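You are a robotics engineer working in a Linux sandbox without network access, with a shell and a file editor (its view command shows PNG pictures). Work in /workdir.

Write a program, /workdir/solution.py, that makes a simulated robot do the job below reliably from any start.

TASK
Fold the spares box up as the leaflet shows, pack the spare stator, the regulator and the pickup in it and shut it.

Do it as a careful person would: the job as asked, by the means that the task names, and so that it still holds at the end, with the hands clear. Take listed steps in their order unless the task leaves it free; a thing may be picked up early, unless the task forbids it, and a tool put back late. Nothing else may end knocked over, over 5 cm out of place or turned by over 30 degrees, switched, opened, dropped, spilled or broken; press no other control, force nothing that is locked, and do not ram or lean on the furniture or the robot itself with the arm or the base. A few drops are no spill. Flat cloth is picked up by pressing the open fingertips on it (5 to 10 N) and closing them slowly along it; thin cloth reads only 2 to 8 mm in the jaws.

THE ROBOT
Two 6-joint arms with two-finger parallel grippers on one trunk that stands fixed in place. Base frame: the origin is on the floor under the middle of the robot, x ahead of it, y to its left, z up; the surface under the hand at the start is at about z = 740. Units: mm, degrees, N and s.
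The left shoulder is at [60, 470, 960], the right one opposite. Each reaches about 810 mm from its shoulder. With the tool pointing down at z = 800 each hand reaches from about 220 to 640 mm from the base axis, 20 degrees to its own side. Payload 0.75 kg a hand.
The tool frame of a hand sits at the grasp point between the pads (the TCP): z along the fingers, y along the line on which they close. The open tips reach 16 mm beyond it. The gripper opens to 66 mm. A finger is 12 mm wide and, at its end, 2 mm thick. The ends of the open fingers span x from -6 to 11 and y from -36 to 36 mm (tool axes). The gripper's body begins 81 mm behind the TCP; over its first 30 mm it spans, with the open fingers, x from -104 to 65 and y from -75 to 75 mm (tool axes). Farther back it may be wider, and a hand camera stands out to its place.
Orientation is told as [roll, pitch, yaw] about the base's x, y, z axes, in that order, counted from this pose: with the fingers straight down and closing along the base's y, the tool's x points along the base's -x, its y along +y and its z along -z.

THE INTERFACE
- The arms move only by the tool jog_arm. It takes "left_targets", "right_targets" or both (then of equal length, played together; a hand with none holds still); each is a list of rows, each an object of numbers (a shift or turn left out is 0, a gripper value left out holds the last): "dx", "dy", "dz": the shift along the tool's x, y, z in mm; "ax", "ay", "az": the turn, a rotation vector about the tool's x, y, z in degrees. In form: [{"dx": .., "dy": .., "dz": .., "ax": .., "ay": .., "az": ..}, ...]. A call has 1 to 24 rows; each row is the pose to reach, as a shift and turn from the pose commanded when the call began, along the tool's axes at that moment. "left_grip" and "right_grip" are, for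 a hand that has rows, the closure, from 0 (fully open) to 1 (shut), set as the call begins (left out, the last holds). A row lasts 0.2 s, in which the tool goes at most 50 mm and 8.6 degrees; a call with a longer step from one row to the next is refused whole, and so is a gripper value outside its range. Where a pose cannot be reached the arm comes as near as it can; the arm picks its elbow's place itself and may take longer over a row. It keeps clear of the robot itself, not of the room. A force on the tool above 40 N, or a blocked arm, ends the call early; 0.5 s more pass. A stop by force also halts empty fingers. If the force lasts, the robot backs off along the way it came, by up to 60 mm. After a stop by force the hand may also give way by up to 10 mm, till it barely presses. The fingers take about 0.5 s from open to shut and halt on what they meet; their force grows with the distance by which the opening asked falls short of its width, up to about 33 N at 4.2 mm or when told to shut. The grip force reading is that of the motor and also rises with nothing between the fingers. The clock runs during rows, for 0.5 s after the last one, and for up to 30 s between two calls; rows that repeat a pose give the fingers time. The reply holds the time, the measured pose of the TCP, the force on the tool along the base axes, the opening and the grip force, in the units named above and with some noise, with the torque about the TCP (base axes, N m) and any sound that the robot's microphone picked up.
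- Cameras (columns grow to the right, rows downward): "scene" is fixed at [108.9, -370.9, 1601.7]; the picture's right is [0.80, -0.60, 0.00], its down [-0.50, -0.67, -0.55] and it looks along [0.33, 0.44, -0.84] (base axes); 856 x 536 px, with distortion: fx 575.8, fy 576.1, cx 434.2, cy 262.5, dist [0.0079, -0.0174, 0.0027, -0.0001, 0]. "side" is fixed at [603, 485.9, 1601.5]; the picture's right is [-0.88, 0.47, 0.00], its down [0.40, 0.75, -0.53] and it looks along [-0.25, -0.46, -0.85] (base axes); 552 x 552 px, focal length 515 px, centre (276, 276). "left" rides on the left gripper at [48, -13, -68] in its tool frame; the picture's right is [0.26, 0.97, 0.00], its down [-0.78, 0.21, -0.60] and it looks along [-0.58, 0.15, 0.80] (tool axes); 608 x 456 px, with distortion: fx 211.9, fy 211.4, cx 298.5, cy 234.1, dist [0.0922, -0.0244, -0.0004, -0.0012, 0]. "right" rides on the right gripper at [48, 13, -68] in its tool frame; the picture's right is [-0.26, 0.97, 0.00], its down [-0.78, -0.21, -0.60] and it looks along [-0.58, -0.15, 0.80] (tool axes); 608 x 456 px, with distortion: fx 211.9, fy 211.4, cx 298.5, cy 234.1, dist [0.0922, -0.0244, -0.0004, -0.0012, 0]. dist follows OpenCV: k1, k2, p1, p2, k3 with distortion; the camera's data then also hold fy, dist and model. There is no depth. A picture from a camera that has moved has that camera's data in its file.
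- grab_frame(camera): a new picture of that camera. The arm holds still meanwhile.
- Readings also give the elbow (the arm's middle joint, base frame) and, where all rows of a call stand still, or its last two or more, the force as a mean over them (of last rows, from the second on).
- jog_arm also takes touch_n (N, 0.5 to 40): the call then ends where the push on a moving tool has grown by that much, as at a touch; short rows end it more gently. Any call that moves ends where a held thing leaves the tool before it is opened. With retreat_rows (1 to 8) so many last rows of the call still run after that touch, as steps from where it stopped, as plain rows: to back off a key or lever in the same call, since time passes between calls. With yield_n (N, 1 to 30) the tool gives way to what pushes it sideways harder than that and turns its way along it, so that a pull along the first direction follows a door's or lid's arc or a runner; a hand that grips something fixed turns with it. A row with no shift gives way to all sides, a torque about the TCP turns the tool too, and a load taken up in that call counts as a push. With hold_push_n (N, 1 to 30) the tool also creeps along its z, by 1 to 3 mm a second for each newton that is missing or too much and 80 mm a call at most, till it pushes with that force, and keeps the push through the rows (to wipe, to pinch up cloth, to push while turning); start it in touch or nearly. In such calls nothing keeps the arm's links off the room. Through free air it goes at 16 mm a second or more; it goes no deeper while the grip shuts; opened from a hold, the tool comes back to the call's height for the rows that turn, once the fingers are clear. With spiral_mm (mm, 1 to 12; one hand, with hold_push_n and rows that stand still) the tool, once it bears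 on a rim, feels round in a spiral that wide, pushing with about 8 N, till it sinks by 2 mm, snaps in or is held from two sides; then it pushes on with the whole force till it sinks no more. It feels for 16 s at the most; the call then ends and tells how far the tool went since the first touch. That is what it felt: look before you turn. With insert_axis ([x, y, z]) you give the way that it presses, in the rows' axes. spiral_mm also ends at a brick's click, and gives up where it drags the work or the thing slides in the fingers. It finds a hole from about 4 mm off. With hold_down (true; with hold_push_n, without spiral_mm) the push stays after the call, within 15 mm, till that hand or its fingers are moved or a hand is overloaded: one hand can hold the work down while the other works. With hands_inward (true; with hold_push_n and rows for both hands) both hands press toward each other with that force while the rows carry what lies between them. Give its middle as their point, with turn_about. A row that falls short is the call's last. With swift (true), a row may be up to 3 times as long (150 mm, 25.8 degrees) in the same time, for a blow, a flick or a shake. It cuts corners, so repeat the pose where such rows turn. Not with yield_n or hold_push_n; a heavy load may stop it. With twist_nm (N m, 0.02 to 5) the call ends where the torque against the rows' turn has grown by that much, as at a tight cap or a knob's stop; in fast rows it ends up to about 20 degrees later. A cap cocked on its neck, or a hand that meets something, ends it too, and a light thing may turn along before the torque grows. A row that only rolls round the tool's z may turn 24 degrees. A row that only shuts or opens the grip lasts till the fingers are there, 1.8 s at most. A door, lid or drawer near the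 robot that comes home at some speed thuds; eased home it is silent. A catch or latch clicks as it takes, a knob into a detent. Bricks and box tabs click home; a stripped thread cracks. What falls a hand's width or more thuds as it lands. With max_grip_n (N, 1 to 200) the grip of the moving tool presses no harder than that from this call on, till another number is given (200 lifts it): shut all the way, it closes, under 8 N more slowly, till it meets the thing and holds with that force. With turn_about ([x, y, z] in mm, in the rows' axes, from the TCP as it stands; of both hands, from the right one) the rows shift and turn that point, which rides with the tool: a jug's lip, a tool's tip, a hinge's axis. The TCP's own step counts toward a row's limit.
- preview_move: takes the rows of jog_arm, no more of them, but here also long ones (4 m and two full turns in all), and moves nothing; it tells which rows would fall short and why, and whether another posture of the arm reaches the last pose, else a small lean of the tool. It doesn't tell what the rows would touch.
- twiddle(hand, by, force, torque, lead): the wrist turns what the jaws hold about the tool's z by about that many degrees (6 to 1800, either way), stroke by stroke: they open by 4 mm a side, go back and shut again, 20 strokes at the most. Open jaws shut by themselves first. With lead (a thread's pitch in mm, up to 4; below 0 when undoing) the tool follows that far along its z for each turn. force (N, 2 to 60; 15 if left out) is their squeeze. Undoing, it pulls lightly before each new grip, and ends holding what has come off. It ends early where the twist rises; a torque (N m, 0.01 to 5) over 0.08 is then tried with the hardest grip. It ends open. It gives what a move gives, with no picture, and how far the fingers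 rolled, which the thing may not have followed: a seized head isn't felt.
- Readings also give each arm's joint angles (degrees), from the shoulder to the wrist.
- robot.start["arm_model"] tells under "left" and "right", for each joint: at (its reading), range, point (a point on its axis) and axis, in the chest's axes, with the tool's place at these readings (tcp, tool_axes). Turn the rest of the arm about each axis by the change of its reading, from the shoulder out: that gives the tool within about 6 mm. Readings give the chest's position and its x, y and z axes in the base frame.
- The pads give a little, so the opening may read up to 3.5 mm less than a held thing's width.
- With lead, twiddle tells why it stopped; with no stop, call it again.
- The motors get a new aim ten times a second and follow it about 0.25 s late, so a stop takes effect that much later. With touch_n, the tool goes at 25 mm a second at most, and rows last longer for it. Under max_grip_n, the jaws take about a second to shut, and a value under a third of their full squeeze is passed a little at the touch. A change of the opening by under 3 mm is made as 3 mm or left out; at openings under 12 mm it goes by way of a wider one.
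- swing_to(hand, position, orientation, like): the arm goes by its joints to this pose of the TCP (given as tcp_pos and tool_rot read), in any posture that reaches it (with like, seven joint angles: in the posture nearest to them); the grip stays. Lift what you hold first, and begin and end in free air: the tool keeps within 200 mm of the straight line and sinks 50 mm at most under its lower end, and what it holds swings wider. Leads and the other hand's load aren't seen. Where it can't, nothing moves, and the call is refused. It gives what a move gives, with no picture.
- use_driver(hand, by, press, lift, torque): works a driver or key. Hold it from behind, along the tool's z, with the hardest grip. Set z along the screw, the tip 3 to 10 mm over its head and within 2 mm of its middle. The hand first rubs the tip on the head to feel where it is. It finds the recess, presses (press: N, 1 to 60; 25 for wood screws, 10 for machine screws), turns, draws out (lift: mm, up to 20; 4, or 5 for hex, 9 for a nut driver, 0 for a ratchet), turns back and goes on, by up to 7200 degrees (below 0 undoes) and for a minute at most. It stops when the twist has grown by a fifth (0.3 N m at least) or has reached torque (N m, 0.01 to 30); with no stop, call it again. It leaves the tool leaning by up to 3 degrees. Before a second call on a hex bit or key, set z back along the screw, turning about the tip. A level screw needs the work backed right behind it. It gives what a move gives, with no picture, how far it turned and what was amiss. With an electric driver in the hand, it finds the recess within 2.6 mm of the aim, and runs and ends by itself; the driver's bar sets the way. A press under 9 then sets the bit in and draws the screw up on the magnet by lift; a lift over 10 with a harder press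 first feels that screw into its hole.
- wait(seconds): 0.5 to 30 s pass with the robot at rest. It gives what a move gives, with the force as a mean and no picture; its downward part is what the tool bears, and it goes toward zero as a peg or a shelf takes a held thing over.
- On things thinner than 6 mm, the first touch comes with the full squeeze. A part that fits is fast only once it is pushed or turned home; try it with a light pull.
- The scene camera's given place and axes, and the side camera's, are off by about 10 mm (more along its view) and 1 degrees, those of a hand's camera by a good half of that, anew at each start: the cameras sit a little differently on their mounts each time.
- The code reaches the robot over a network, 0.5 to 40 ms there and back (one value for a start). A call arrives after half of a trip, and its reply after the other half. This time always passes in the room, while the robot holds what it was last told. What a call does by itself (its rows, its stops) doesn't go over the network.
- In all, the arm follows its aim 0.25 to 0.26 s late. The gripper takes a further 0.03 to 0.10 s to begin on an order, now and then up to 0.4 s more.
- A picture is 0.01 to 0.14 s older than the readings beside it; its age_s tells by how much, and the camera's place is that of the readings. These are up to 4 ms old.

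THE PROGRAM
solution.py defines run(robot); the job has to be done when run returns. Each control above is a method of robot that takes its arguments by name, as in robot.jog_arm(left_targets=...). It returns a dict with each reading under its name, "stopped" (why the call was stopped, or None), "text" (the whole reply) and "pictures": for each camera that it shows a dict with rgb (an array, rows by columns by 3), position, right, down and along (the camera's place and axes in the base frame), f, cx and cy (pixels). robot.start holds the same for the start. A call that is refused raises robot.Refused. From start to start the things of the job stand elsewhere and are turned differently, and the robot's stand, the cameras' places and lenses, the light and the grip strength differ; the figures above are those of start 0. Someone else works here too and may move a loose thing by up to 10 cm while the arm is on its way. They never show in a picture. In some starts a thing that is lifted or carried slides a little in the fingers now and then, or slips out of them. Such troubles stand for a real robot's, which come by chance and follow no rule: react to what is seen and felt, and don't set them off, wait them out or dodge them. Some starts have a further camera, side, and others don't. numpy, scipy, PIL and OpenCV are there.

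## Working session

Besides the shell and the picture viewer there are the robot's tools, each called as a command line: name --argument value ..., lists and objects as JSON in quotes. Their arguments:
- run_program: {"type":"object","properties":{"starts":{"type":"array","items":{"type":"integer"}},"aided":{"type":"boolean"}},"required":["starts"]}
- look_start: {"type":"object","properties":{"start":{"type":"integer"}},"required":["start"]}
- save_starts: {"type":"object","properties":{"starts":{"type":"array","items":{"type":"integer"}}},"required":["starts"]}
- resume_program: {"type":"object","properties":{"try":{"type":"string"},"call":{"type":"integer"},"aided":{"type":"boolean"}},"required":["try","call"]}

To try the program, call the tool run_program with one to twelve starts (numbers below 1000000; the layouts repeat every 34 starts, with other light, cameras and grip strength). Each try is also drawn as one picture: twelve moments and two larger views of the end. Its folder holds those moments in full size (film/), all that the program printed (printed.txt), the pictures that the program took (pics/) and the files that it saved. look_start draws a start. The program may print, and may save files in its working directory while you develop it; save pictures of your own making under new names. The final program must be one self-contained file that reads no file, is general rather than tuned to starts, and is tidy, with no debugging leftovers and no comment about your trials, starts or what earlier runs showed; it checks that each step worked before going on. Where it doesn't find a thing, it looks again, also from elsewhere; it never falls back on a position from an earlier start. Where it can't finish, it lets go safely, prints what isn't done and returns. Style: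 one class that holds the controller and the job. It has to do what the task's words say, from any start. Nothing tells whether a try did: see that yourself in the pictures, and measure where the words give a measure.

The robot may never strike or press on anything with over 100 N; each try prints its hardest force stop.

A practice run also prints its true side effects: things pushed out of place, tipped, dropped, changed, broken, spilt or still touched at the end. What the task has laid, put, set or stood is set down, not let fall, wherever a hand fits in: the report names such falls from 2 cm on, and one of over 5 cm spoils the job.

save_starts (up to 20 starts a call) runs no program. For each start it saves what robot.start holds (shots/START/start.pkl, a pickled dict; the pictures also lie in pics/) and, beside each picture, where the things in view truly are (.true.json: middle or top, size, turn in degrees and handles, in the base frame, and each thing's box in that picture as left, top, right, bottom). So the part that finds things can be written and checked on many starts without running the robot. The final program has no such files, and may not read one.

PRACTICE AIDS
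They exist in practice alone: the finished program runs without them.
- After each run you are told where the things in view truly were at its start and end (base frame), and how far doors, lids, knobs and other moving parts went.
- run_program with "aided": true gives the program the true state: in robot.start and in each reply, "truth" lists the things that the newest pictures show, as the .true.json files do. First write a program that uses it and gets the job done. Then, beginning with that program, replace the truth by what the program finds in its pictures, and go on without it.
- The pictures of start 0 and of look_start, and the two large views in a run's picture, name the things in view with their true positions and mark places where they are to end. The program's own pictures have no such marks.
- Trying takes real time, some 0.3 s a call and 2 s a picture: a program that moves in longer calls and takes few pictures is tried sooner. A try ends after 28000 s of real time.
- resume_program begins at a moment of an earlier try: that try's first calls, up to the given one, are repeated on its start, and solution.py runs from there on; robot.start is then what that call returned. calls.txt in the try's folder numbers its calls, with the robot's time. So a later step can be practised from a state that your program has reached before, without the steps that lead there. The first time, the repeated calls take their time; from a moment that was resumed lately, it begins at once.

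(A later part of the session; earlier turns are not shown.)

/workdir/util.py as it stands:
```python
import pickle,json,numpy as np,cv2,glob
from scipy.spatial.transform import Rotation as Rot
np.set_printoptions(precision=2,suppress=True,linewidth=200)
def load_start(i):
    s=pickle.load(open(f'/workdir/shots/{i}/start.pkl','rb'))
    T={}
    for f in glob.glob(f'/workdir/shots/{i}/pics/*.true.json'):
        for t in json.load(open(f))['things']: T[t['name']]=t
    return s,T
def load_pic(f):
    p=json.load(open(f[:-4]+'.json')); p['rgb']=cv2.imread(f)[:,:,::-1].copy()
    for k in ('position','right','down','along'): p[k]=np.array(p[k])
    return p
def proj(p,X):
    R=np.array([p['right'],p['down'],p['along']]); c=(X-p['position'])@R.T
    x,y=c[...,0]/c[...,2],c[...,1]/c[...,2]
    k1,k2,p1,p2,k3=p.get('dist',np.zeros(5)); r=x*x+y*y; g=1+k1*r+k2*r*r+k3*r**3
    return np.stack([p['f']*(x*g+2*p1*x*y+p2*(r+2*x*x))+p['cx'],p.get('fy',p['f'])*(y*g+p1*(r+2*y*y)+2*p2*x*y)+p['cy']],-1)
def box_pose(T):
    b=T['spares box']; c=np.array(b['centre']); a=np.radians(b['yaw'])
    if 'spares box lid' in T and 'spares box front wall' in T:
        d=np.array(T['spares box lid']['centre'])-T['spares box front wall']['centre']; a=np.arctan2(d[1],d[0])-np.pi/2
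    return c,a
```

```bash
cd /workdir && cat > dev/a_head.py <<'E'
"""Folds the spares box from its flat blank, packs the three spares and shuts it.

Units are mm, degrees and N. The box frame has its origin on the table under the middle of the
floor, u across the blank, v along it toward the lid, and z up.
"""
import cv2
import numpy as np
from scipy.ndimage import map_coordinates
from scipy.spatial.transform import Rotation


class SparesBoxJob:
    HANDS = ("left", "right")
    TABLE = 740.0
    CARD = 3.0
    TIP = 16.0
    DOWN = np.diag([-1.0, 1.0, -1.0])
    JOINTS = [0, 1, 3, 4, 5, 6]

    # Panels of the blank: parent, a point on the crease, the crease's axis, convex outline.
    PANELS = {
        "floor": (None, None, None, [(-96.5, -76.6), (96.5, -76.6), (96.5, 76.8), (-96.5, 76.8)]),
        "front": ("floor", (0, -76.6), (-1, 0), [(-96, -127.5), (96, -127.5), (96, -76.6), (-96, -76.6)]),
        "top": ("front", (0, -127.5), (-1, 0), [(-93, -134.4), (93, -134.4), (93, -127.5), (-93, -127.5)]),
        "inner": ("top", (0, -134.4), (-1, 0), [(-91, -183.2), (91, -183.2), (93, -134.4), (-93, -134.4)]),
        "back": ("floor", (0, 76.8), (1, 0), [(-96, 76.8), (96, 76.8), (96, 127.7), (-96, 127.7)]),
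        "lid": ("back", (0, 127.7), (1, 0), [(-91.8, 127.7), (91.8, 127.7), (91.8, 271.1), (-91.8, 271.1)]),
        "flap": ("lid", (0, 271.1), (1, 0), [(-87, 271.1), (87, 271.1), (76, 313.3), (-76, 313.3)]),
    }
    for s, mark in ((1, "+"), (-1, "-")):
        for name, parent, point, axis, outline in (
                ("side", "floor", (96.5, 0), (0, -s), [(96.5, -73.2), (147.7, -73.2), (147.7, 73.2), (96.5, 73.2)]),
                ("front ear", "side" + mark, (0, -73.2), (-1, 0),
                 [(99.5, -132), (136, -132), (145.6, -113), (145.6, -73.2), (99.5, -73.2)]),
                ("back ear", "side" + mark, (0, 73.2), (1, 0),
                 [(99.5, 73.2), (145.6, 73.2), (145.6, 113), (136, 132), (99.5, 132)]),
                ("wing", "lid", (91.8, 0), (0, -s),
                 [(91.8, 135), (103, 139), (114, 148), (125, 163), (135, 181), (135, 248.5), (91.8, 264.5)])):
            PANELS[name + mark] = (parent, (s * point[0], point[1]), axis, (np.array(outline) * (s, 1))[::s])
    del s, mark, name, parent, point, axis, outline
    CREASES = list(PANELS)[1:]

    class Unfinished(Exception):
        """A step that could not be done."""

    def __init__(self, robot):
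        self.robot = robot
        self.reading = dict(robot.start)
        self.arm = robot.start["arm_model"]
        self.command = {h: self.read_pose(h) for h in self.HANDS}
        self.mount = {h: self.camera_mount(h, robot.start["pictures"][h]) for h in self.HANDS}
        self.fixed_cameras = [c for c in robot.start["pictures"] if c not in self.HANDS]
        self.setup_model()

    # ------------------------------------------------------------------ geometry

    @staticmethod
    def turn(vector):
        """Rotation matrix of a rotation vector in degrees."""
        x, y, z = np.radians(np.asarray(vector, float))
        return cv2.Rodrigues(np.array([x, y, z]))[0]

    @staticmethod
    def turn_of(matrix):
        return Rotation.from_matrix(matrix).as_rotvec(degrees=True)

    @classmethod
    def tool(cls, yaw, tilt=0.0, toward=0.0):
        """Tool axes: fingers down, turned by yaw, then tilted so that they point toward an azimuth."""
        a = np.radians(toward)
        return cls.turn([tilt * np.sin(a), -tilt * np.cos(a), 0]) @ cls.turn([0, 0, yaw]) @ cls.DOWN

    def forward(self, hand, q):
        """TCP, tool axes, joint axes and joint places for the six joint angles q."""
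        model = self.arm[hand]
        rot, shift, axes, points = np.eye(3), np.array([0.0, 0.0, 960.0]), [], []
        for angle, j in zip(q, self.JOINTS):
            axis, point = np.array(model["axis"][j]), np.array(model["point"][j])
            axes.append(rot @ axis)
            points.append(rot @ point + shift)
            step = self.turn(axis / np.linalg.norm(axis) * (angle - model["at"][j]))
            shift = shift + rot @ (point - step @ point)
            rot = rot @ step
        return rot @ model["tcp"] + shift, rot @ np.array(model["tool_axes"]).T, np.array(axes), np.array(points)

    def jacobian(self, hand, q):
        p, R, axes, points = self.forward(hand, q)
        return p, R, np.vstack([np.radians(np.cross(axes, p - points).T), axes.T])

    def inverse(self, hand, pose, q):
        """Joint angles near q for a pose, and by how much they miss it."""
        limits = np.array(self.arm[hand]["range"])[self.JOINTS]
        weight = np.array([1, 1, 1, 3, 3, 3.0])
        q = np.array(q, float)
        for _ in range(30):
            p, R, J = self.jacobian(hand, q)
            error = np.r_[pose[0] - p, self.turn_of(pose[1] @ R.T)] * weight
            if np.linalg.norm(error) < 0.1:
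                break
            J = J * weight[:, None]
            step = np.linalg.solve(J.T @ J + 0.02 * np.eye(6), J.T @ error)
            q = np.clip(q + step / max(1, np.abs(step).max() / 20), *limits.T)
        return q, np.linalg.norm(error)

    def joints(self, hand):
        return np.array(self.reading[hand + "_joint angles"])[self.JOINTS]

    def read_pose(self, hand):
        rot = Rotation.from_euler("xyz", self.reading[hand + "_tool_rot"], degrees=True).as_matrix()
        return np.array(self.reading[hand + "_tcp_pos"], float), rot @ self.DOWN

    def corrected(self, hand, pose, q, offsets):
        """The pose to which the joints' offsets carry a pose that is read at the angles q."""
        p0, R0 = self.forward(hand, q)[:2]
        p1, R1 = self.forward(hand, q + offsets)[:2]
        return pose[0] + p1 - p0, R1 @ R0.T @ pose[1]

    def pose(self, hand):
        """Where the TCP truly is."""
        return self.corrected(hand, self.read_pose(hand), self.joints(hand), self.state[self.slot[hand]][:6])

E
cat > dev/c_vision.py <<'E'
    # ------------------------------------------------------------------ model and pictures

    def setup_model(self):
        """The estimated state: each arm's and camera's errors, the box's pose and its creases."""
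        spreads = {h: [1.2, 1.2, 1.2, 2.5, 2.5, 2.5, 6, 6, 6, 0.5, 0.5, 0.5] for h in self.HANDS}
        spreads.update({c: [12, 12, 12, 0.9, 0.9, 0.9] for c in self.fixed_cameras})
        spreads["box"] = [30, 30, 0.05, 0.02, 0.02, 8]
        spreads["creases"] = [0.05] * len(self.CREASES)
        ends = np.cumsum([len(s) for s in spreads.values()])
        self.slot = {k: np.arange(e - len(s), e) for (k, s), e in zip(spreads.items(), ends)}
        self.slot.update(zip(self.CREASES, self.slot["creases"]))
        self.state = np.zeros(ends[-1])
        self.cov = np.diag(np.concatenate(list(spreads.values())) ** 2)
        self.state[self.slot["box"][2]] = self.TABLE
        self.faces, marks = {}, []
        for index, (name, panel) in enumerate(self.PANELS.items()):
            corners = np.array(panel[3], float)
            faces = [(0, 0, 1, self.CARD), (0, 0, -1, 0)]
            for a, b in zip(corners, np.roll(corners, -1, 0)):
                length = np.linalg.norm(b - a)
                t = (b - a) / length
                faces.append((t[1], -t[0], 0, t[1] * a[0] - t[0] * a[1]))
                if length > 9:
                    for s in np.linspace(3, length - 3, max(2, int(length / 5))):
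                        marks += [(index, *(a + t * s), z, *t, 0) for z in (0, self.CARD)]
            self.faces[name] = np.array(faces, float)
        self.marks = np.array(marks)

    def box_frame(self, state=None):
        box = (self.state if state is None else state)[self.slot["box"]]
        return box[:3].copy(), self.turn([0, 0, box[5]]) @ self.turn([box[3], box[4], 0])

    def panel_frames(self, state=None):
        """For each panel the shift and turn from the flat blank's coordinates to the base frame."""
        state = self.state if state is None else state
        frames = {"floor": self.box_frame(state)}
        for name in self.CREASES:
            parent, point, axis, _ = self.PANELS[name]
            p, R = frames[parent]
            fold = self.turn(np.r_[axis, 0] * state[self.slot[name]])
            point = np.r_[point, self.CARD / 2]
            frames[name] = p + R @ (point - fold @ point), R @ fold
        return frames

    def place_marks(self, marks, state):
        frames = list(self.panel_frames(state).values())
        index = marks[:, 0].astype(int)
        p, R = np.array([f[0] for f in frames])[index], np.array([f[1] for f in frames])[index]
        return p + np.einsum("nij,nj->ni", R, marks[:, 1:4]), np.einsum("nij,nj->ni", R, marks[:, 4:7])

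    def camera_mount(self, hand, picture):
        R = self.read_pose(hand)[1]
        axes = np.array([picture["right"], picture["down"], picture["along"]]).T
        return np.array([47.5, -12.7 if hand == "left" else 12.7, -68.0]), R.T @ axes

    def prepare(self, camera, picture):
        """Adds to a picture the arm's posture and the channels in which the card stands out."""
        view = dict(picture, camera=camera)
        view["axes"] = np.array([picture["right"], picture["down"], picture["along"]], float).T
        if camera in self.HANDS:
            view["q"] = self.joints(camera)
        rgb = cv2.GaussianBlur(picture["rgb"].astype(np.float32), (0, 0), 0.7)
        light, spread = rgb.mean(2), np.ptp(rgb, axis=2) / (rgb.mean(2) + 1)
        pale = (spread < 0.25) & (light < 250)
        white = np.median(rgb[pale & (light >= np.percentile(light[pale], 80))], axis=0)
        view["colour"] = rgb = rgb / np.maximum(white, 0.8 * np.percentile(light, 98) * white / white.mean())
        view["light"] = rgb.mean(2)
        view["warm"] = (rgb[..., 0] - rgb[..., 2]) / (rgb.sum(2) + 0.12)
        return view

    def grab(self, camera):
        return self.prepare(camera, self.robot.grab_frame(camera=camera)["pictures"][camera])

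    def camera_pose(self, view, state=None, jitter=np.zeros(6)):
        """Where the camera of a view truly was."""
        errors = (self.state if state is None else state)[self.slot[view["camera"]]]
        if view["camera"] not in self.HANDS:
            return view["position"] + errors[:3], self.turn(errors[3:]) @ view["axes"]
        shift, axes = self.mount[view["camera"]]
        R = view["axes"] @ axes.T
        p, R = self.corrected(view["camera"], (view["position"] - R @ shift, R), view["q"], errors[:6])
        R = self.turn(jitter[3:]) @ R
        return p + jitter[:3] + R @ (shift + errors[6:9]), R @ self.turn(errors[9:]) @ axes

    @staticmethod
    def project(view, eye, points):
        c = (points - eye[0]) @ eye[1]
        depth = np.maximum(c[..., 2], 1e-3)
        x, y = c[..., 0] / depth, c[..., 1] / depth
        k1, k2, p1, p2, k3 = view.get("dist", np.zeros(5))
        r = np.minimum(x * x + y * y, 3.5)
        g = 1 + r * (k1 + r * (k2 + r * k3))
        return np.stack([view["f"] * (x * g + 2 * p1 * x * y + p2 * (r + 2 * x * x)) + view["cx"] - 0.5,
                         view.get("fy", view["f"]) * (y * g + p1 * (r + 2 * y * y) + 2 * p2 * x * y)
                         + view["cy"] - 0.5], -1)

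    @staticmethod
    def rays(view, eye, pixels):
        K = np.array([[view["f"], 0, view["cx"] - 0.5], [0, view.get("fy", view["f"]), view["cy"] - 0.5], [0, 0, 1]])
        flat = cv2.undistortPoints(np.asarray(pixels, float).reshape(-1, 1, 2), K,
                                   np.asarray(view.get("dist", np.zeros(5)), float))[:, 0]
        return np.c_[flat, np.ones(len(flat))] @ eye[1].T

    @staticmethod
    def sample(image, pixels, outside=0.0):
        return map_coordinates(image, [pixels[..., 1], pixels[..., 0]], order=1, cval=outside)

    def cast(self, frames, origin, rays):
        """What each ray meets first: 1 for plain card, -1 for its blue outside, 0 for nothing; and how far off."""
        label, nearest = np.zeros(len(rays)), np.full(len(rays), np.inf)
        for name, (p, R) in frames.items():
            faces = self.faces[name]
            normals = faces[:, :3] @ R.T
            slope = rays @ normals.T + 1e-12
            t = (faces[:, 3] - normals @ (origin - p)) / slope
            entry = np.where(slope < 0, t, -np.inf)
            near = entry.max(1)
            hit = (near < np.where(slope > 0, t, np.inf).min(1)) & (near > 0) & (near < nearest)
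            nearest[hit] = near[hit]
            label[hit] = np.where(entry[hit].argmax(1) == 1, -1, 1)
        return label, nearest

    def find_edges(self, view, state, jitter, reach):
        """Matches the model's visible colour edges to the picture, searching up to reach mm to both sides."""
        eye = self.camera_pose(view, state, jitter)
        points, tangents = self.place_marks(self.marks, state)
        pixel = self.project(view, eye, points)
        depth = (points - eye[0]) @ eye[1][:, 2]
        along = self.project(view, eye, points + tangents) - pixel
        size = np.linalg.norm(along, axis=1) + 1e-9
        keep = (depth > 25) & np.all((pixel > 4) & (pixel < np.array(view["warm"].shape[::-1]) - 5), 1)
        keep &= size * depth / view["f"] > 0.15
        index = np.flatnonzero(keep)
        pixel, depth = pixel[index], depth[index]
        normal = along[index, ::-1] * (1, -1) / size[index, None]
        if not len(index):
            return index, pixel, normal, depth, 0
        probes = pixel[:, None] + normal[:, None] * np.array([-3, -0.3, 0.3, 3])[:, None]
        label, far = self.cast(self.panel_frames(state), eye[0], self.rays(view, eye, probes))
        label, far = label.reshape(-1, 4), far.reshape(-1, 4)
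        keep = (label[:, 0] == label[:, 1]) & (label[:, 2] == label[:, 3]) & (label[:, 1] != label[:, 2])
        keep &= far[:, 1:3].min(1) > depth - 4
        index, pixel, normal, depth, label = index[keep], pixel[keep], normal[keep], depth[keep], label[keep]
        if not len(index):
            return index, pixel, normal, depth, 0
        limit = np.clip(reach * view["f"] / depth, 2.5, 45)[:, None]
        steps = np.arange(-np.ceil(limit.max()) - 3, np.ceil(limit.max()) + 3.1, 0.5)
        line = pixel[:, None] + normal[:, None] * steps[:, None]
        warm, light = self.sample(view["warm"], line), self.sample(view["light"], line)
        plausible = {1: (warm > 0.07) & (light > 0.1), 0: (np.abs(warm) < 0.08) & (light > 0.42), -1: warm < -0.09}
        before, after = (sum((label[:, k] == key)[:, None] & mask for key, mask in plausible.items()) for k in (1, 2))
        rise = (warm[:, 8:-4] + warm[:, 10:-2] - warm[:, 2:-10] - warm[:, 4:-8]) / 2
        steps = steps[6:-6]
        score = rise * np.sign(label[:, 2] - label[:, 1])[:, None]
        gated = score * before[:, :-12] * after[:, 12:] * (np.abs(steps) <= limit) * (1 - 0.4 * np.abs(steps) / limit)
        best = gated.argmax(1)
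        peak = score[np.arange(len(best)), best][:, None]
        weight = np.clip(score - 0.6 * peak, 0, None) * (np.abs(np.arange(len(steps)) - best[:, None]) < 6)
        shift = (weight * steps).sum(1) / (weight.sum(1) + 1e-9)
        found = gated.max(1) > 0.025
        open_to_view = (light[:, len(light[0]) // 2 - 6] > 0.25) | (light[:, len(light[0]) // 2 + 6] > 0.25) | found
        return (index[found], (pixel + normal * shift[:, None])[found], normal[found], depth[found],
                int(open_to_view.sum()))

    def fit(self, views, reaches=(12, 8, 5, 3, 2, 1.5), guess=None):
        """Refines the state on the views. Returns it with its covariance and the edges that agree."""
        n = len(self.state)
        jitters = np.tile([0.7, 0.7, 0.7, 0.25, 0.25, 0.25], len(views))
        prior = np.zeros((n + len(jitters),) * 2)
        prior[:n, :n] = np.linalg.inv(self.cov)
        prior[n:, n:] = np.diag(jitters ** -2.0)
        mean = np.r_[self.state, 0 * jitters]
        x = np.r_[self.state if guess is None else guess, 0 * jitters]
        for reach in reaches:
            terms = []
            for k, view in enumerate(views):
                own = np.arange(n + 6 * k, n + 6 * k + 6)
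                index, target, normal, depth, seen = self.find_edges(view, x[:n], x[own], reach)
                terms.append((view, own, self.marks[index], target, normal, depth, seen))
            agree = np.zeros(len(self.PANELS))
            for repeat in range(2):
                info, pull = prior.copy(), prior @ (mean - x)
                for view, own, marks, target, normal, depth, _ in terms:
                    if len(marks) < 6:
                        continue
                    eye, points = self.camera_pose(view, x[:n], x[own]), self.place_marks(marks, x[:n])[0]
                    miss = np.sum((self.project(view, eye, points) - target) * normal, 1)
                    J = np.zeros((len(miss), len(x)))
                    for j in np.r_[self.slot[view["camera"]], own, self.slot["box"], self.slot["creases"]]:
                        y = x.copy()
                        y[j] += 0.05
                        if self.slot["box"][0] <= j < n:
                            moved = self.project(view, eye, self.place_marks(marks, y[:n])[0])
                        else:
                            moved = self.project(view, self.camera_pose(view, y[:n], y[own]), points)
                        J[:, j] = (np.sum((moved - target) * normal, 1) - miss) / 0.05
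                    pixels_per_mm = view["f"] / depth
                    scale = np.maximum(0.7, 0.3 * reach * pixels_per_mm)
                    weight = 1 / (1 + (miss / scale) ** 2) ** 2 / (1.0 + pixels_per_mm ** 2)
                    info += J.T @ (J * weight[:, None])
                    pull -= J.T @ (weight * miss)
                    if repeat:
                        np.add.at(agree, marks[np.abs(miss) < np.maximum(1, pixels_per_mm), 0].astype(int), 1)
                x = x + np.linalg.solve(info, pull)
        return {"state": x[:n], "cov": np.linalg.inv(info)[:n, :n], "agree": dict(zip(self.PANELS, agree)),
                "count": agree.sum(), "share": agree.sum() / max(1, sum(t[-1] for t in terms))}

    def accept(self, result):
        self.state, self.cov = result["state"], result["cov"]

    def loosen(self, slots, spreads):
        """Forgets what was known about some of the state, down to the given spreads."""
        slots = np.atleast_1d(slots)
        self.cov[slots, :] = self.cov[:, slots] = 0
        self.cov[slots, slots] = np.square(spreads)

    def table_map(self, view, xs, ys, height=0.0):
        """Pixels of a grid of points over the table."""
        points = np.stack(np.broadcast_arrays(xs[None], ys[:, None], self.TABLE + height), -1)
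        return self.project(view, self.camera_pose(view), points)

    def search_blank(self, views):
        """Finds the flat blank anywhere on the table by its outline."""
        xs, ys = np.arange(-200, 1000, 5.0), np.arange(-750, 900, 5.0)
        votes = np.zeros((len(ys), len(xs)), np.float32)
        for view in views:
            pixels = self.table_map(view, xs, ys)
            warm, light = self.sample(view["warm"], pixels), self.sample(view["light"], pixels)
            votes += 1.0 * ((warm > 0.1) & (light > 0.2)) - 1.0 * ((warm < 0.06) & (light > 0.5))
        best = (-np.inf,)
        for yaw in np.arange(-180, 180, 3.0):
            shape = np.zeros((151, 151), np.uint8)
            for panel in self.PANELS.values():
                corners = np.array(panel[3]) @ self.turn([0, 0, yaw])[:2, :2].T / 5 + 75
                cv2.fillConvexPoly(shape, np.round(corners * 16).astype(np.int32), 1, shift=4)
            template = 2.0 * shape - cv2.dilate(shape, np.ones((11, 11), np.uint8))
            _, score, _, (i, j) = cv2.minMaxLoc(cv2.matchTemplate(votes, template.astype(np.float32), cv2.TM_CCORR))
            best = max(best, (score, xs[i + 75], ys[j + 75], yaw))
        self.state[self.slot["box"][[0, 1, 5]]] = best[1:]
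        self.loosen(self.slot["box"][[0, 1, 5]], [30, 30, 8])

    def fingertip_pixels(self, view):
        """The corners of the two open fingertips nearest to the camera, in its picture."""
        hand = view["camera"]
        dark = cv2.morphologyEx((view["light"] < 0.3).astype(np.uint8), cv2.MORPH_OPEN, np.ones((2, 2), np.uint8))
        labels = cv2.connectedComponents(dark)[1]
        found = []
        for side in (-1, 1):
            tip, behind = self.project(view, self.mount[hand], np.array([[6, 33 * side, 16.0], [6, 46 * side, -12]]))
            x, y = behind.astype(int)
            patch = labels[y - 10:y + 25, x - 15:x + 15]
            if not patch.any():
                return None
            pixels = np.argwhere(labels == np.bincount(patch[patch > 0]).argmax())[:, ::-1]
            pixels = pixels[np.linalg.norm(pixels - tip, axis=1) < 70]
            if len(pixels) < 100:
                return None
            outward = (tip - behind) / np.linalg.norm(tip - behind) + (0, -0.9)
            found.append(pixels[np.argsort(pixels @ outward)[-2:]].mean(0))
        return np.array(found)

    def calibrate_mount(self, view):
        """Sets the camera's place on the hand from the open fingertips that it shows."""
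        hand, pixels = view["camera"], self.fingertip_pixels(view)
        if pixels is None:
            return False
        half = self.reading[hand + "_width"] / 2
        tips = np.array([[6, -half, self.TIP], [6, half, self.TIP]])
        slots, (shift, axes) = self.slot[hand][6:], self.mount[hand]

        def predict(errors):
            return self.project(view, (shift + errors[:3], self.turn(errors[3:]) @ axes), tips).ravel()

        state = self.state
        for _ in range(4):
            J = np.zeros((4, len(state)))
            J[:, slots] = np.array([predict(state[slots] + d) - predict(state[slots]) for d in np.eye(6) * 0.1]).T * 10
            miss = pixels.ravel() - predict(state[slots]) + J @ (state - self.state)
            spread = J @ self.cov @ J.T + np.eye(4)
            gain = self.cov @ J.T @ np.linalg.inv(spread)
            state = self.state + gain @ miss
        if miss @ np.linalg.solve(spread, miss) > 30:
            return False
        self.state, self.cov = state, self.cov - gain @ J @ self.cov
        return True

E
cat > build.py <<'E'
import sys,glob
parts=sorted(glob.glob('/workdir/dev/[a-h]_*.py'))
src=''.join(open(p).read() for p in parts)
open('/workdir/job.py','w').write(src)
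if len(sys.argv)>1:
    open('/workdir/solution.py','w').write(src+'\n'+open('/workdir/dev/x_dev.py').read()+'\n'+open(sys.argv[1]).read())
E
python3 build.py; cat > t7.py <<'E'
from util import *
from job import SparesBoxJob as Jb
import time,types
ims=[]
for i in range(34):
    s,T=load_start(i); c,a=box_pose(T); t=time.time()
    j=Jb(types.SimpleNamespace(start=s))
    V={k:j.prepare(k,p) for k,p in s['pictures'].items()}
    ok=[j.calibrate_mount(V[h]) for h in j.HANDS]
    j.search_blank(list(V.values())); b0=j.state[j.slot['box']][[0,1,5]]
    r=j.fit(list(V.values()),(40,30,20,12,8,5,3,2,1.5)); j.accept(r)
    b=j.state[j.slot['box']][[0,1,5]]
    print(i,ok,j.state[j.slot['left']][6:9].round(1),j.state[j.slot['right']][6:9].round(1),(b0-[c[0],c[1],np.degrees(a)]).round(0),(b-[c[0],c[1],np.degrees(a)]).round(1),r['count'],round(r['share'],2),round(time.time()-t,1))
    for h in j.HANDS:
        px=j.fingertip_pixels(V[h]); im=V[h]['rgb'][:,:,::-1].copy()
        if px is not None:
            for p in px: cv2.circle(im,tuple(p.round().astype(int)),3,(0,0,255),1)
        if i<18: ims.append(im[130:270,160:460])
cv2.imwrite('m.png',np.vstack([np.hstack(ims[k:k+6]) for k in range(0,36,6)]))
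E
python3 t7.py
```

```text
0 [True, True] [-5.  -1.9  7.5] [-3.5 -1.5  5.5] [ 5.  2. -0.] [ 0.8 -0.4  0.1] 965.0 0.88 1.8
1 [True, True] [ 6.3 -4.4 -5.7] [-0.2  0.9 -9.1] [-9.  8. -1.] [13.2  4.3 -0.3] 753.0 0.73 1.8
2 [True, False] [-8.3  8.2  3.7] [-0.1  1.3 -1.1] [ 7. -2.  1.] [ 1.  -2.   0.4] 997.0 0.86 1.8
3 [True, True] [ 4.8 -3.4  2.6] [ 3.2 -1.2 -1.7] [14.  0. -2.] [ 6.4  1.2 -0.2] 698.0 0.76 1.7
4 [True, False] [ 0.2 -4.1  5.8] [-1.6  0.6 -1.6] [-8. -9.  1.] [10.   4.5 -0. ] 772.0 0.83 1.7
5 [True, True] [-5.7 -3.   1.5] [-1.5 -9.9  1. ] [ 1. 19. -2.] [ 6.4  1.1 -0. ] 756.0 0.7 1.7
6 [True, True] [-0.8 -1.9 -0.3] [ 1.6 -0.8 -3.5] [4. 7. 1.] [0.6 6.9 0.7] 862.0 0.83 1.7
7 [True, True] [-13.8  -1.4  14.4] [-1.  -6.1  2.3] [ -4. -15.  -0.] [1.4 6.8 0.2] 789.0 0.81 1.7
8 [True, True] [-4.1  1.9 -2.7] [2.3 1.4 1.4] [-13. -15.   0.] [0.6 2.3 0. ] 759.0 0.86 1.6
9 [True, True] [-1.1  0.   1.2] [-8.   0.4  8.5] [-2.  8. -0.] [17.   1.1 -0.6] 957.0 0.87 1.8
10 [True, True] [-9.8  1.7 12.6] [-2.1 -1.5  6.2] [ 3. 11. -5.] [8.7 1.  0.2] 788.0 0.79 1.8
11 [True, True] [-3.   0.8  1.5] [-6.8 -2.8  4.2] [ -1. -13.  -3.] [0.  0.5 0.4] 577.0 0.69 1.6
12 [True, True] [-5.  -2.1 10.5] [ 13.5  -8.5 -22.2] [ 6. -3.  1.] [-5.2 -1.5 -0.2] 872.0 0.85 1.8
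13 [True, True] [-1.   0.3  1.5] [-4.4 -2.4  2. ] [14. -5. -2.] [ 1.3 -1.7 -0. ] 896.0 0.83 1.8
14 [True, True] [-1.  -0.5  4.3] [-0.2 -1.3  4.7] [-1.  6.  0.] [ 2.7  2.6 -0.3] 830.0 0.77 1.8
15 [True, True] [-5.1 -2.7 10.8] [ 7.5 -0.   4.7] [ 12. -10.   2.] [ 4.  -0.7 -0.4] 556.0 0.57 1.8
16 [True, False] [-10.    1.8   5.7] [-1.4  1.2  0.3] [-17.  11.   2.] [17.4  9.7  0.2] 780.0 0.85 1.9
17 [True, True] [-3.4  3.8  4.7] [ 5.6 -3.2 -6.2] [-8.  8. -0.] [-0.2  2.5 -0. ] 1032.0 0.96 1.9
18 [True, True] [-3.3  0.2  5.5] [  2.1   3.6 -12.4] [ 0.  9. -1.] [10.6  1.3 -0.5] 667.0 0.65 1.8
19 [True, True] [-3.1 -2.4  7.7] [-2.9 -2.   2.6] [11.  3.  1.] [5.9 1.  0. ] 803.0 0.8 1.8
20 [True, True] [-0.7 -1.   5.2] [-12.7   3.6  15.8] [-3. -8.  2.] [14.3 13.3  0.4] 862.0 0.87 1.8
21 [True, True] [-5.6  2.9  5. ] [10.5 12.5 -9.7] [-2.  8. -1.] [2.9 2.8 0.2] 695.0 0.74 1.8
22 [True, True] [-0.2  5.8 -2.8] [-7.2  3.9  7.9] [1. 1. 1.] [-0.5  1.   0.7] 785.0 0.82 1.8
23 [True, True] [-0.9  1.5 11.8] [ 3.8 -3.1 -3.2] [  0. -12.   0.] [-2.7 -0.8  0.6] 845.0 0.8 1.9
24 [True, True] [-5.5 -4.4  0.5] [1.5 0.2 1.5] [ 0. -6.  1.] [ 0.9 -3.5  0.4] 793.0 0.83 1.9
25 [True, False] [ 4.4 -0.7 -0.3] [ 0.1 -0.5 -3.7] [12. 14. -0.] [ 6.6 -2.6 -0.2] 1014.0 0.92 1.9
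26 [True, True] [ 7.  -2.2 -5.3] [ 7.2  5.  -0.8] [ 1. -8. -1.] [ 7.1  4.4 -0. ] 837.0 0.79 1.9
27 [True, True] [ 7.5  2.5 -0.9] [-2.1  0.2  7.8] [ 0. -1.  0.] [10.5  6.2 -0.2] 852.0 0.81 1.9
28 [True, True] [ 4.  -3.9 -8.4] [ 2.3 -2.4  0. ] [-12.  -4.  -1.] [ 1.3  0.4 -0. ] 868.0 0.82 1.9
29 [True, True] [-0.2 -4.2  0.3] [-0.5  0.4  1.9] [17.  9. -1.] [ 8.4 -1.6  0.1] 651.0 0.64 1.8
30 [True, True] [ 3.6  2.8 -2.5] [-4.9  8.6  4.4] [ 4.  7. -2.] [ 4.6  1.5 -0.2] 725.0 0.73 1.9
31 [True, False] [-7.9  1.5  8.1] [-3.   0.8  2.1] [ 3.  4. -1.] [ 5.3 -2.7 -0.3] 1097.0 0.92 1.9
32 [True, False] [-0.6  2.9  8.2] [-1.1  0.2 -0.9] [-10.   4.  -2.] [6.5 2.1 0.2] 711.0 0.72 1.8
33 [True, True] [ 7.3  1.6 -1. ] [-1.6  0.6 -8.6] [  8. -12.   1.] [16.1  1.5 -0.3] 845.0 0.93 1.6
```

View /workdir/m.png

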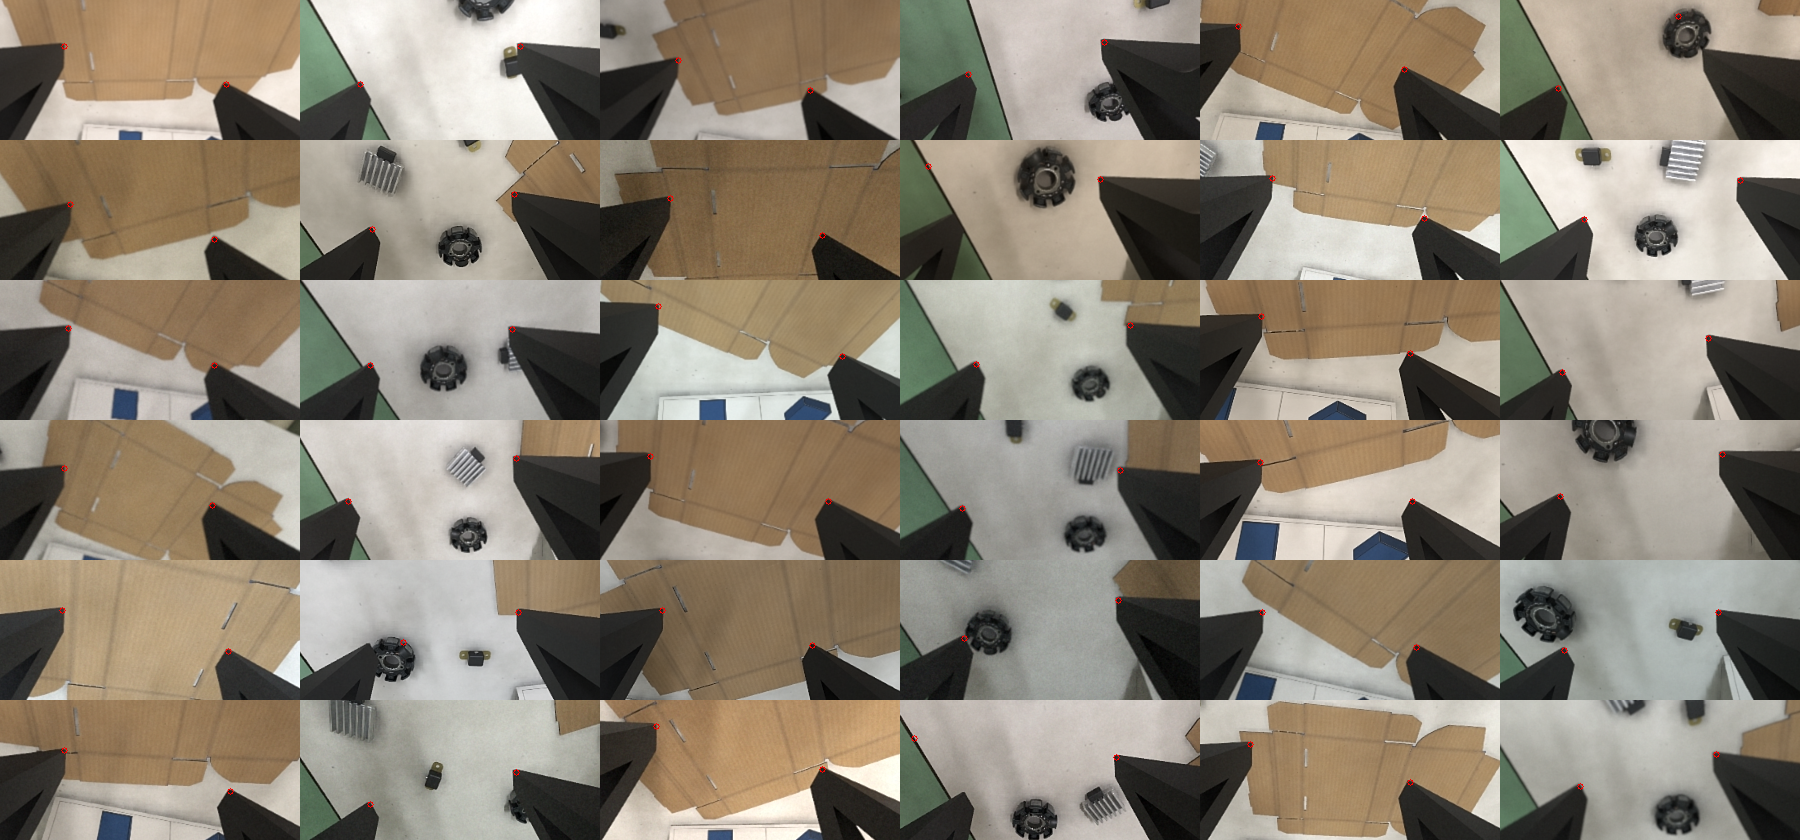

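```bash
cd /workdir && cat > dev/b_motion.py <<'E'
    # ------------------------------------------------------------------ motion

    def between(self, a, b, share):
        return a[0] + share * (b[0] - a[0]), self.turn(share * self.turn_of(b[1] @ a[1].T)) @ a[1]

    def gap(self, a, b):
        """Shift and turn from pose a to pose b."""
        return np.r_[b[0] - a[0], self.turn_of(b[1] @ a[1].T)]

    def shifted(self, pose, change):
        return pose[0] + change[:3], (self.turn(change[3:]) @ pose[1] if len(change) > 3 else pose[1])

    def note(self, reply):
        self.reading.update(reply)
        return reply

    def send(self, rows, **options):
        """Plays rows of poses, given as the readings would show them, and keeps track of the command."""
        targets = {}
        for hand, poses in rows.items():
            p0, R0 = self.command[hand]
            targets[hand + "_targets"] = [
                dict(zip(("dx", "dy", "dz", "ax", "ay", "az"), map(float, np.r_[R0.T @ (p - p0), self.turn_of(R0.T @ R)])))
                for p, R in poses]
        reply = self.note(self.robot.jog_arm(**targets, **options))
        for hand, poses in rows.items():
            now = self.read_pose(hand)
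            if reply["stopped"] and "row's line" in reply["stopped"]:
                line = [self.command[hand]] + poses
                near = [self.between(a, b, s) for a, b in zip(line, poses) for s in np.linspace(0, 1, 11)]
                self.command[hand] = min(near, key=lambda pose: np.linalg.norm(self.gap(pose, now)))
            elif reply["stopped"] or "short" in reply["text"]:
                self.command[hand] = now
            else:
                self.command[hand] = poses[-1]
        return reply

    def as_read(self, hand, poses):
        """The readings at which the hand truly is at these poses."""
        offsets = self.state[self.slot[hand]][:6]
        q, result = self.joints(hand) + offsets, []
        for pose in poses:
            q = self.inverse(hand, pose, q)[0]
            result.append(self.corrected(hand, pose, q, -offsets))
        return result

    def play(self, paths, step=30.0, rest=0, **options):
        """Moves the command through waypoints as read, step mm a row. Returns False if it was stopped."""
        rows = {hand: [] for hand in paths}
        for k in range(len(next(iter(paths.values())))):
            ends = {h: (path[k - 1] if k else self.command[h], path[k]) for h, path in paths.items()}
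            gaps = [self.gap(*pair) for pair in ends.values()]
            count = int(np.ceil(max(max(np.linalg.norm(g[:3]) / step, np.linalg.norm(g[3:]) / 8, 0.1) for g in gaps)))
            for hand, pair in ends.items():
                rows[hand] += [self.between(*pair, (i + 1) / count) for i in range(count)]
        rows = {hand: poses + poses[-1:] * rest for hand, poses in rows.items()}
        for first in range(0, len(next(iter(rows.values()))), 24):
            reply = self.send({hand: poses[first:first + 24] for hand, poses in rows.items()}, **options)
            if reply["stopped"] or "short" in reply["text"]:
                return False
        return True

    def move(self, paths, **options):
        """Moves hands through waypoints of their true poses."""
        return self.play({hand: self.as_read(hand, path) for hand, path in paths.items()}, **options)

    def settle(self, targets, within=1.0, tries=5):
        """Corrects the command until hands in free air truly are at their targets."""
        for _ in range(tries):
            errors = {h: self.gap(self.pose(h), pose) for h, pose in targets.items()}
            errors = {h: e for h, e in errors.items() if np.linalg.norm(e[:3]) > within or np.abs(e[3:]).max() > 1.5}
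            if not errors:
                return True
            self.play({h: [self.shifted(self.command[h], e)] for h, e in errors.items()})
        return False

    def grip(self, hand, width, **options):
        closure = {hand + "_grip": float(np.clip(1 - width / 66.0, 0, 1))}
        self.send({hand: [self.command[hand]] * 2}, **closure, **options)

    def at(self, point, R, side=0.0):
        """The TCP pose that puts the fingertip at y = side on a point, both given in the box frame."""
        origin, axes = self.box_frame()
        axes = self.turn([0, 0, self.state[self.slot["box"][5]]])
        R = axes @ R
        return origin + axes @ np.asarray(point, float) - R @ (0, side, self.TIP), R

    def tip(self, hand, side=0.0):
        """Where the fingertip at y = side is in the box frame."""
        p, R = self.pose(hand)
        return self.turn([0, 0, -self.state[self.slot["box"][5]]]) @ (p + R @ (0, side, self.TIP) - self.box_frame()[0])

E
cat > dev/x_dev.py <<'E'
import pickle, os, time
np.set_printoptions(precision=1,suppress=True,linewidth=220)
class Spy:
    def __init__(s,robot): s.r=robot; s.start=robot.start; s.Refused=robot.Refused; s.n=0; s.log=[]; s.truth={}; s.job=None
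    def __getattr__(s,name):
        f=getattr(s.r,name)
        def g(**kw):
            r=f(**kw); s.n+=1
            for t in r.get('truth') or []: s.truth[t['name'].replace('spares box ','')]=dict(t,call=s.n)
            s.log.append((s.n,name,kw,{k:v for k,v in r.items() if k not in('pictures','truth','text')},dict(s.job.command) if s.job else None))
            if r.get('stopped') or 'short' in r['text'] or 'sound' in r['text'] or 'heard' in r['text']:
                print('   #',s.n,[l[:170] for l in r['text'].split('\n') if not l.startswith(('left_','right_','time','left joints','right joints','chest'))])
            return r
        return g
TN={'side-':'left side','side+':'right side','front ear-':'left front ear','front ear+':'right front ear','back ear-':'left back ear','back ear+':'right back ear','front':'front wall','top':'wall top','inner':'inner wall','back':'back wall','lid':'lid','wing-':'left lid wing','wing+':'right lid wing','flap':'lid flap'}
class Dev(SparesBoxJob):
    def __init__(s,robot,ck=None):
        spy=Spy(robot)
        if ck:
            d=pickle.load(open(ck,'rb')); s.__dict__.update(d['job']); s.robot=spy; spy.n=d['n']; spy.truth=d['truth']; s.note({k:v for k,v in robot.start.items() if k!='pictures'})
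        else: super().__init__(spy)
        spy.job=s; s.views=[]
    def ck(s,name):
        pickle.dump({'job':{k:v for k,v in s.__dict__.items() if k not in('robot','views')},'n':s.robot.n,'truth':s.robot.truth},open(f'ck_{name}.pkl','wb')); print('CK',name,s.robot.n,s.reading['time_s'])
    def grab(s,cam):
        v=super().grab(cam)
        s.views.append((s.robot.n,{k:x for k,x in v.items() if k not in('colour','light','warm')},s.state.copy(),s.cov.copy(),{k:dict(x) for k,x in s.robot.truth.items()},{h:s.reading[h+'_width'] for h in s.HANDS}))
        return v
    def dump(s): pickle.dump((s.robot.log,s.views,{k:v for k,v in s.__dict__.items() if k not in('robot','views')}),open('log.pkl','wb'))
    def T(s,*cams,tag=''):
        for c in cams or ('scene',): s.grab(c)
        t=s.robot.truth; b=t.get('spares box',{})
        print('T',s.robot.n,tag,'box',b.get('centre'),b.get('yaw'),b.get('tilt'),' '.join(f"{k}={t[v]['now']:.0f}{'' if t[v]['call']>s.robot.n-len(cams or [1]) else '?'}" for k,v in TN.items() if v in t and abs(t[v]['now'])>.5))
    def H(s,h,tag='',side=0):
        print('H',s.robot.n,tag,h,'tip',s.tip(h,side),'cmd-read',s.gap(s.read_pose(h),s.command[h]),'F',s.reading[h+'_contact_force'],'w',s.reading[h+'_width'],'q',s.joints(h).round(0))
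    def quick_start(s):
        V=[s.prepare(k,p) for k,p in s.robot.start['pictures'].items()]
        s.search_blank(V); r=s.fit(V,(40,30,20,12,8,5,3,2,1.5)); s.state=r['state']
        g=s.state.copy(); c=s.box_frame()[0]
        for h,sg in (('left',1),('right',-1)):
            o='right' if h=='left' else 'left'
            s.move({o:[(np.array([350,-sg*300,950.]),s.tool(0))]},step=45)
            W=[]
            for (x,y,z,yaw,tilt,az) in ((330,60,900,0,0,0),(330,0,850,-80,30,-90),(380,110,850,70,0,0)):
                s.move({h:[(np.array([x,c[1]*.5+sg*y,z]),s.tool(sg*yaw,tilt,sg*az))]},step=45,rest=2); W.append(s.grab(h))
            V+=W; print(s.calibrate_mount(dict(W[0],light=np.max([w['light'] for w in W],0))))
        s.loosen(s.slot['box'][[0,1,5]],[30,30,8]); 
        for k in ('left','right'): s.state[s.slot[k][:6]]=0
        r=s.fit(V,(30,20,12,8,5,3,2,1.5),guess=g); s.accept(r)
        print('cal',r['count'],r['share'],s.state[:24],s.state[s.slot['box']])
E
cat > dev/e1.py <<'E'
def run(robot):
    j=Dev(robot); j.quick_start(); j.T('scene','side')
    j.grip('right',0)
    Rr=j.tool(-90,25,90)
    j.move({'right':[j.at((-10,-20,60),Rr)],'left':[j.at((160,0,60),j.tool(0))]})
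    j.ck('start')
    P=j.at((160,0,40),j.tool(0))
    for ax in range(3):
        for d in (3,6,9,6,3,0,-3,-6,-9,0):
            j.move({'left':[j.shifted(P,np.eye(3)[ax]*d)]}); j.H('left',f'{ax} {d}')
    for k in range(3): j.note(j.robot.wait(seconds=2)); j.H('left','wait')
    j.move({'right':[j.at((-10,-20,15),Rr)]}); j.H('right')
    j.move({'right':[j.at((-10,-20,-12),Rr)]},step=4,touch_n=3); j.H('right','touch')
    for k in range(3): j.play({'right':[j.shifted(j.command['right'],[0,0,-3])]},rest=1); j.H('right','press')
    j.ck('held')
    Rl=j.tool(90,10,180); sd=-33
    P=j.at((156,10,12),Rl,sd); j.move({'left':[j.at((156,10,50),Rl,sd),P]}); j.H('left','pre',sd); j.settle({'left':P}); j.H('left','settled',sd)
    j.play({'left':[j.shifted(j.command['left'],[0,0,-25])]},step=4,touch_n=2); j.H('left','touch',sd); j.T('left','scene','side')
    j.dump()
E
python3 build.py dev/e1.py
```

```text
(no output)
```

run_program --starts '[5]' --aided true

```text
start 5: the program ran to its end; ended at 77 s after 66 calls; force stops 0; side effects: kit box is still touched; picture: runs/005_start5/film.png
truly, at the start (base frame, mm): spares box middle [319.0, 71.0, 741.0], turned 8.0 degrees; spare stator middle [540.0, -284.0, 753.0], turned 108.0 degrees; spares box inside top [318.0, 73.0, 743.0], turned 8.0 degrees; regulator middle [420.0, -217.0, 751.0], turned -24.0 degrees; pickup middle [379.0, -342.0, 750.0], turned 74.0 degrees; spares box inner wall middle [340.0, -87.0, 741.0], turned to -0.0 degrees (shut 90.0, open 0.0); spares box front wall middle [332.0, -31.0, 741.0], turned to -0.0 degrees (shut 90.0, open 0.0); spares box wall top middle [336.0, -59.0, 741.0], turned to -0.0 degrees (shut 90.0, open 0.0); spares box left front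 ear middle [211.0, -47.0, 741.0], turned to -0.0 degrees (shut 90.0, open 0.0); spares box left side middle [198.0, 55.0, 741.0], turned to -0.0 degrees (shut 90.0, open 0.0); spares box back wall middle [305.0, 172.0, 741.0], turned to -0.0 degrees (shut 90.0, open 0.0); spares box right front ear middle [453.0, -15.0, 741.0], turned to -0.0 degrees (shut 90.0, open 0.0); spares box right side middle [440.0, 87.0, 741.0], turned to 0.0 degrees (shut 90.0, open 0.0); spares box left back ear middle [184.0, 156.0, 741.0], turned to 0.0 degrees (shut 90.0, open 0.0); spares box right back ear middle [426.0, 188.0, 741.0], turned to 0.0 degrees (shut 90.0, open 0.0); spares box lid middle [292.0, 268.0, 741.0], turned to 0.0 degrees (shut 90.0, open 0.0)
truly, at the end (base frame, mm): spares box middle [319.0, 72.0, 741.0], turned 8.0 degrees; spare stator middle [540.0, -284.0, 753.0], turned 108.0 degrees; spares box inside top [319.0, 73.0, 743.0], turned 8.0 degrees; regulator middle [420.0, -217.0, 751.0], turned -24.0 degrees; pickup middle [379.0, -342.0, 750.0], turned 74.0 degrees; spares box right side middle [440.0, 88.0, 742.0], turned to 0.0 degrees (shut 90.0, open 0.0); spares box front wall middle [332.0, -30.0, 741.0], turned to 0.0 degrees (shut 90.0, open 0.0); spares box right back ear middle [426.0, 189.0, 742.0], turned to 0.0 degrees (shut 90.0, open 0.0); spares box wall top middle [336.0, -58.0, 742.0], turned to -0.0 degrees (shut 90.0, open 0.0); spares box right front ear middle [453.0, -14.0, 742.0], turned to 0.0 degrees (shut 90.0, open 0.0); spares box left side middle [198.0, 56.0, 742.0], turned to 0.0 degrees (shut 90.0, open 0.0); spares box back wall middle [305.0, 173.0, 741.0], turned to 0.0 degrees (shut 90.0, open 0.0); spares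 box inner wall middle [340.0, -86.0, 742.0], turned to -0.0 degrees (shut 90.0, open 0.0); spares box left front ear middle [211.0, -46.0, 742.0], turned to 0.0 degrees (shut 90.0, open 0.0); spares box left back ear middle [184.0, 157.0, 742.0], turned to 0.0 degrees (shut 90.0, open 0.0); spares box right lid wing middle [403.0, 287.0, 742.0], turned to 0.0 degrees (shut 90.0, open 0.0)
truly, parts that move: spares box inner wall turns from 90 (shut) to 0 (open) degrees: -0 at the start, -0 to -0 on the way, -0 at the end; spares box front wall turns from 90 (shut) to 0 (open) degrees: -0 at the start, -0 to -0 on the way, 0 at the end; spares box wall top turns from 90 (shut) to 0 (open) degrees: -0 at the start, -0 to -0 on the way, -0 at the end; spares box left front ear turns from 90 (shut) to 0 (open) degrees: -0 at the start, -0 to -0 on the way, 0 at the end; spares box left side turns from 90 (shut) to 0 (open) degrees: -0 at the start, -0 to -0 on the way, 0 at the end; spares box back wall turns from 90 (shut) to 0 (open) degrees: -0 at the start, -0 to -0 on the way, 0 at the end; spares box right front ear turns from 90 (shut) to 0 (open) degrees: -0 at the start, -0 to -0 on the way, 0 at the end; spares box right side turns from 90 (shut) to 0 (open) degrees: 0 at the start, 0 to 0 on the way, 0 at the end
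5.9 q [41. 56. 52.  2. 76. 47.]
H 45 2 -3 left tip [156.   -3.8  35.8] cmd-read [ 3.3  4.2  1.1  0.5 -0.6 -0. ] F [1.4, -1.3, 0.1] w 65.9 q [41. 56. 52.  2. 75. 47.]
H 46 2 -6 left tip [156.9  -4.6  35.8] cmd-read [ 2.3  4.8 -1.8  0.6 -0.3 -0. ] F [1.6, -0.8, 1.3] w 65.9 q [41. 56. 52.  2. 75. 47.]
H 47 2 -9 left tip [157.8  -5.4  35.5] cmd-read [ 1.4  5.4 -4.5  0.9 -0.1 -0. ] F [1.2, -0.7, 0.5] w 65.9 q [41. 56. 52.  2. 75. 47.]
H 48 2 0 left tip [155.8  -3.2  35.2] cmd-read [ 3.5  3.7  4.7  0.4 -0.6 -0. ] F [1.8, -2.2, -1.1] w 65.9 q [41. 56. 52.  2. 75. 47.]
H 49 wait left tip [155.6  -2.7  35.4] cmd-read [ 3.8  3.2  4.5  0.3 -0.8 -0. ] F [0.8, -1.7, -0.7] w 65.9 q [41. 56. 52.  2. 76. 47.]
H 50 wait left tip [155.7  -2.7  35.6] cmd-read [ 3.7  3.2  4.3  0.3 -0.8 -0. ] F [0.8, -1.1, -1.0] w 65.9 q [41. 56. 52.  2. 76. 47.]
H 51 wait left tip [155.7  -2.6  35.6] cmd-read [ 3.7  3.1  4.3  0.3 -0.8 -0. ] F [0.6, -0.7, -0.5] w 65.9 q [41. 56. 52.  2. 76. 47.]
H 52  right tip [ -5.8 -20.1  18.6] cmd-read [-4.  -0.5 -3.7  0.1  0.7  0. ] F [0.8, -0.1, 1.9] w 0.0 q [ 59.  46.  78.  24.  37. 122.]
   # 53 ["stopped in row 6 (right hand): the force on the tool changed by as much as was asked; the commanded pose now lies on the row's line, as far along as the tool got"]
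H 53 touch right tip [ -6.4 -20.6   5.7] cmd-read [-3.5 -0.  -0.   0.3  0.5  0.2] F [-0.6, 0.3, 0.8] w 0.0 q [ 59.  48.  78.  24.  36. 121.]
H 54 press right tip [ -6.5 -20.9   5.6] cmd-read [-3.4  0.3 -2.9  0.4  0.5  0.2] F [-0.6, -0.6, 2.1] w 0.0 q [ 59.  48.  78.  24.  36. 122.]
H 55 press right tip [ -6.6 -20.9   5.6] cmd-read [-3.3  0.3 -5.9  0.4  0.5  0.2] F [-0.4, -1.9, 3.0] w 0.0 q [ 59.  48.  78.  24.  36. 122.]
H 56 press right tip [ -6.1 -20.3   5.6] cmd-read [-3.7 -0.3 -8.9  0.3  0.6  0.2] F [-1.4, -2.3, 4.8] w 0.0 q [ 59.  48.  78.  24.  36. 121.]
CK held 56 68.4
H 57 pre left tip [152.2   2.8  14.5] cmd-read [ 2.7  7.1 -2.6  0.5 -0.2  0.7] F [-0.2, 0.9, 1.0] w 65.9 q [ 41.  56.  55.  10.  78. 134.]
H 62 settled left tip [156.6  10.5  12.5] cmd-read [ 5.4 -2.2 15.7 -0.6 -1.8 -0.6] F [0.5, -0.1, -1.2] w 65.9 q [ 40.  56.  56.  10.  78. 134.]
   # 63 ["stopped in row 5 (left hand): the force on the tool changed by as much as was asked; the commanded pose now lies on the row's line, as far along as the tool got"]
H 63 touch left tip [159.    7.   13.6] cmd-read [ 2.8  0.6  0.1  0.1 -1.1 -0.7] F [0.9, 0.3, 0.6] w 65.9 q [ 40.  56.  56.  10.  77. 134.]
T 66  box [319.0, 72.0, 741.0] 8.0 0
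```

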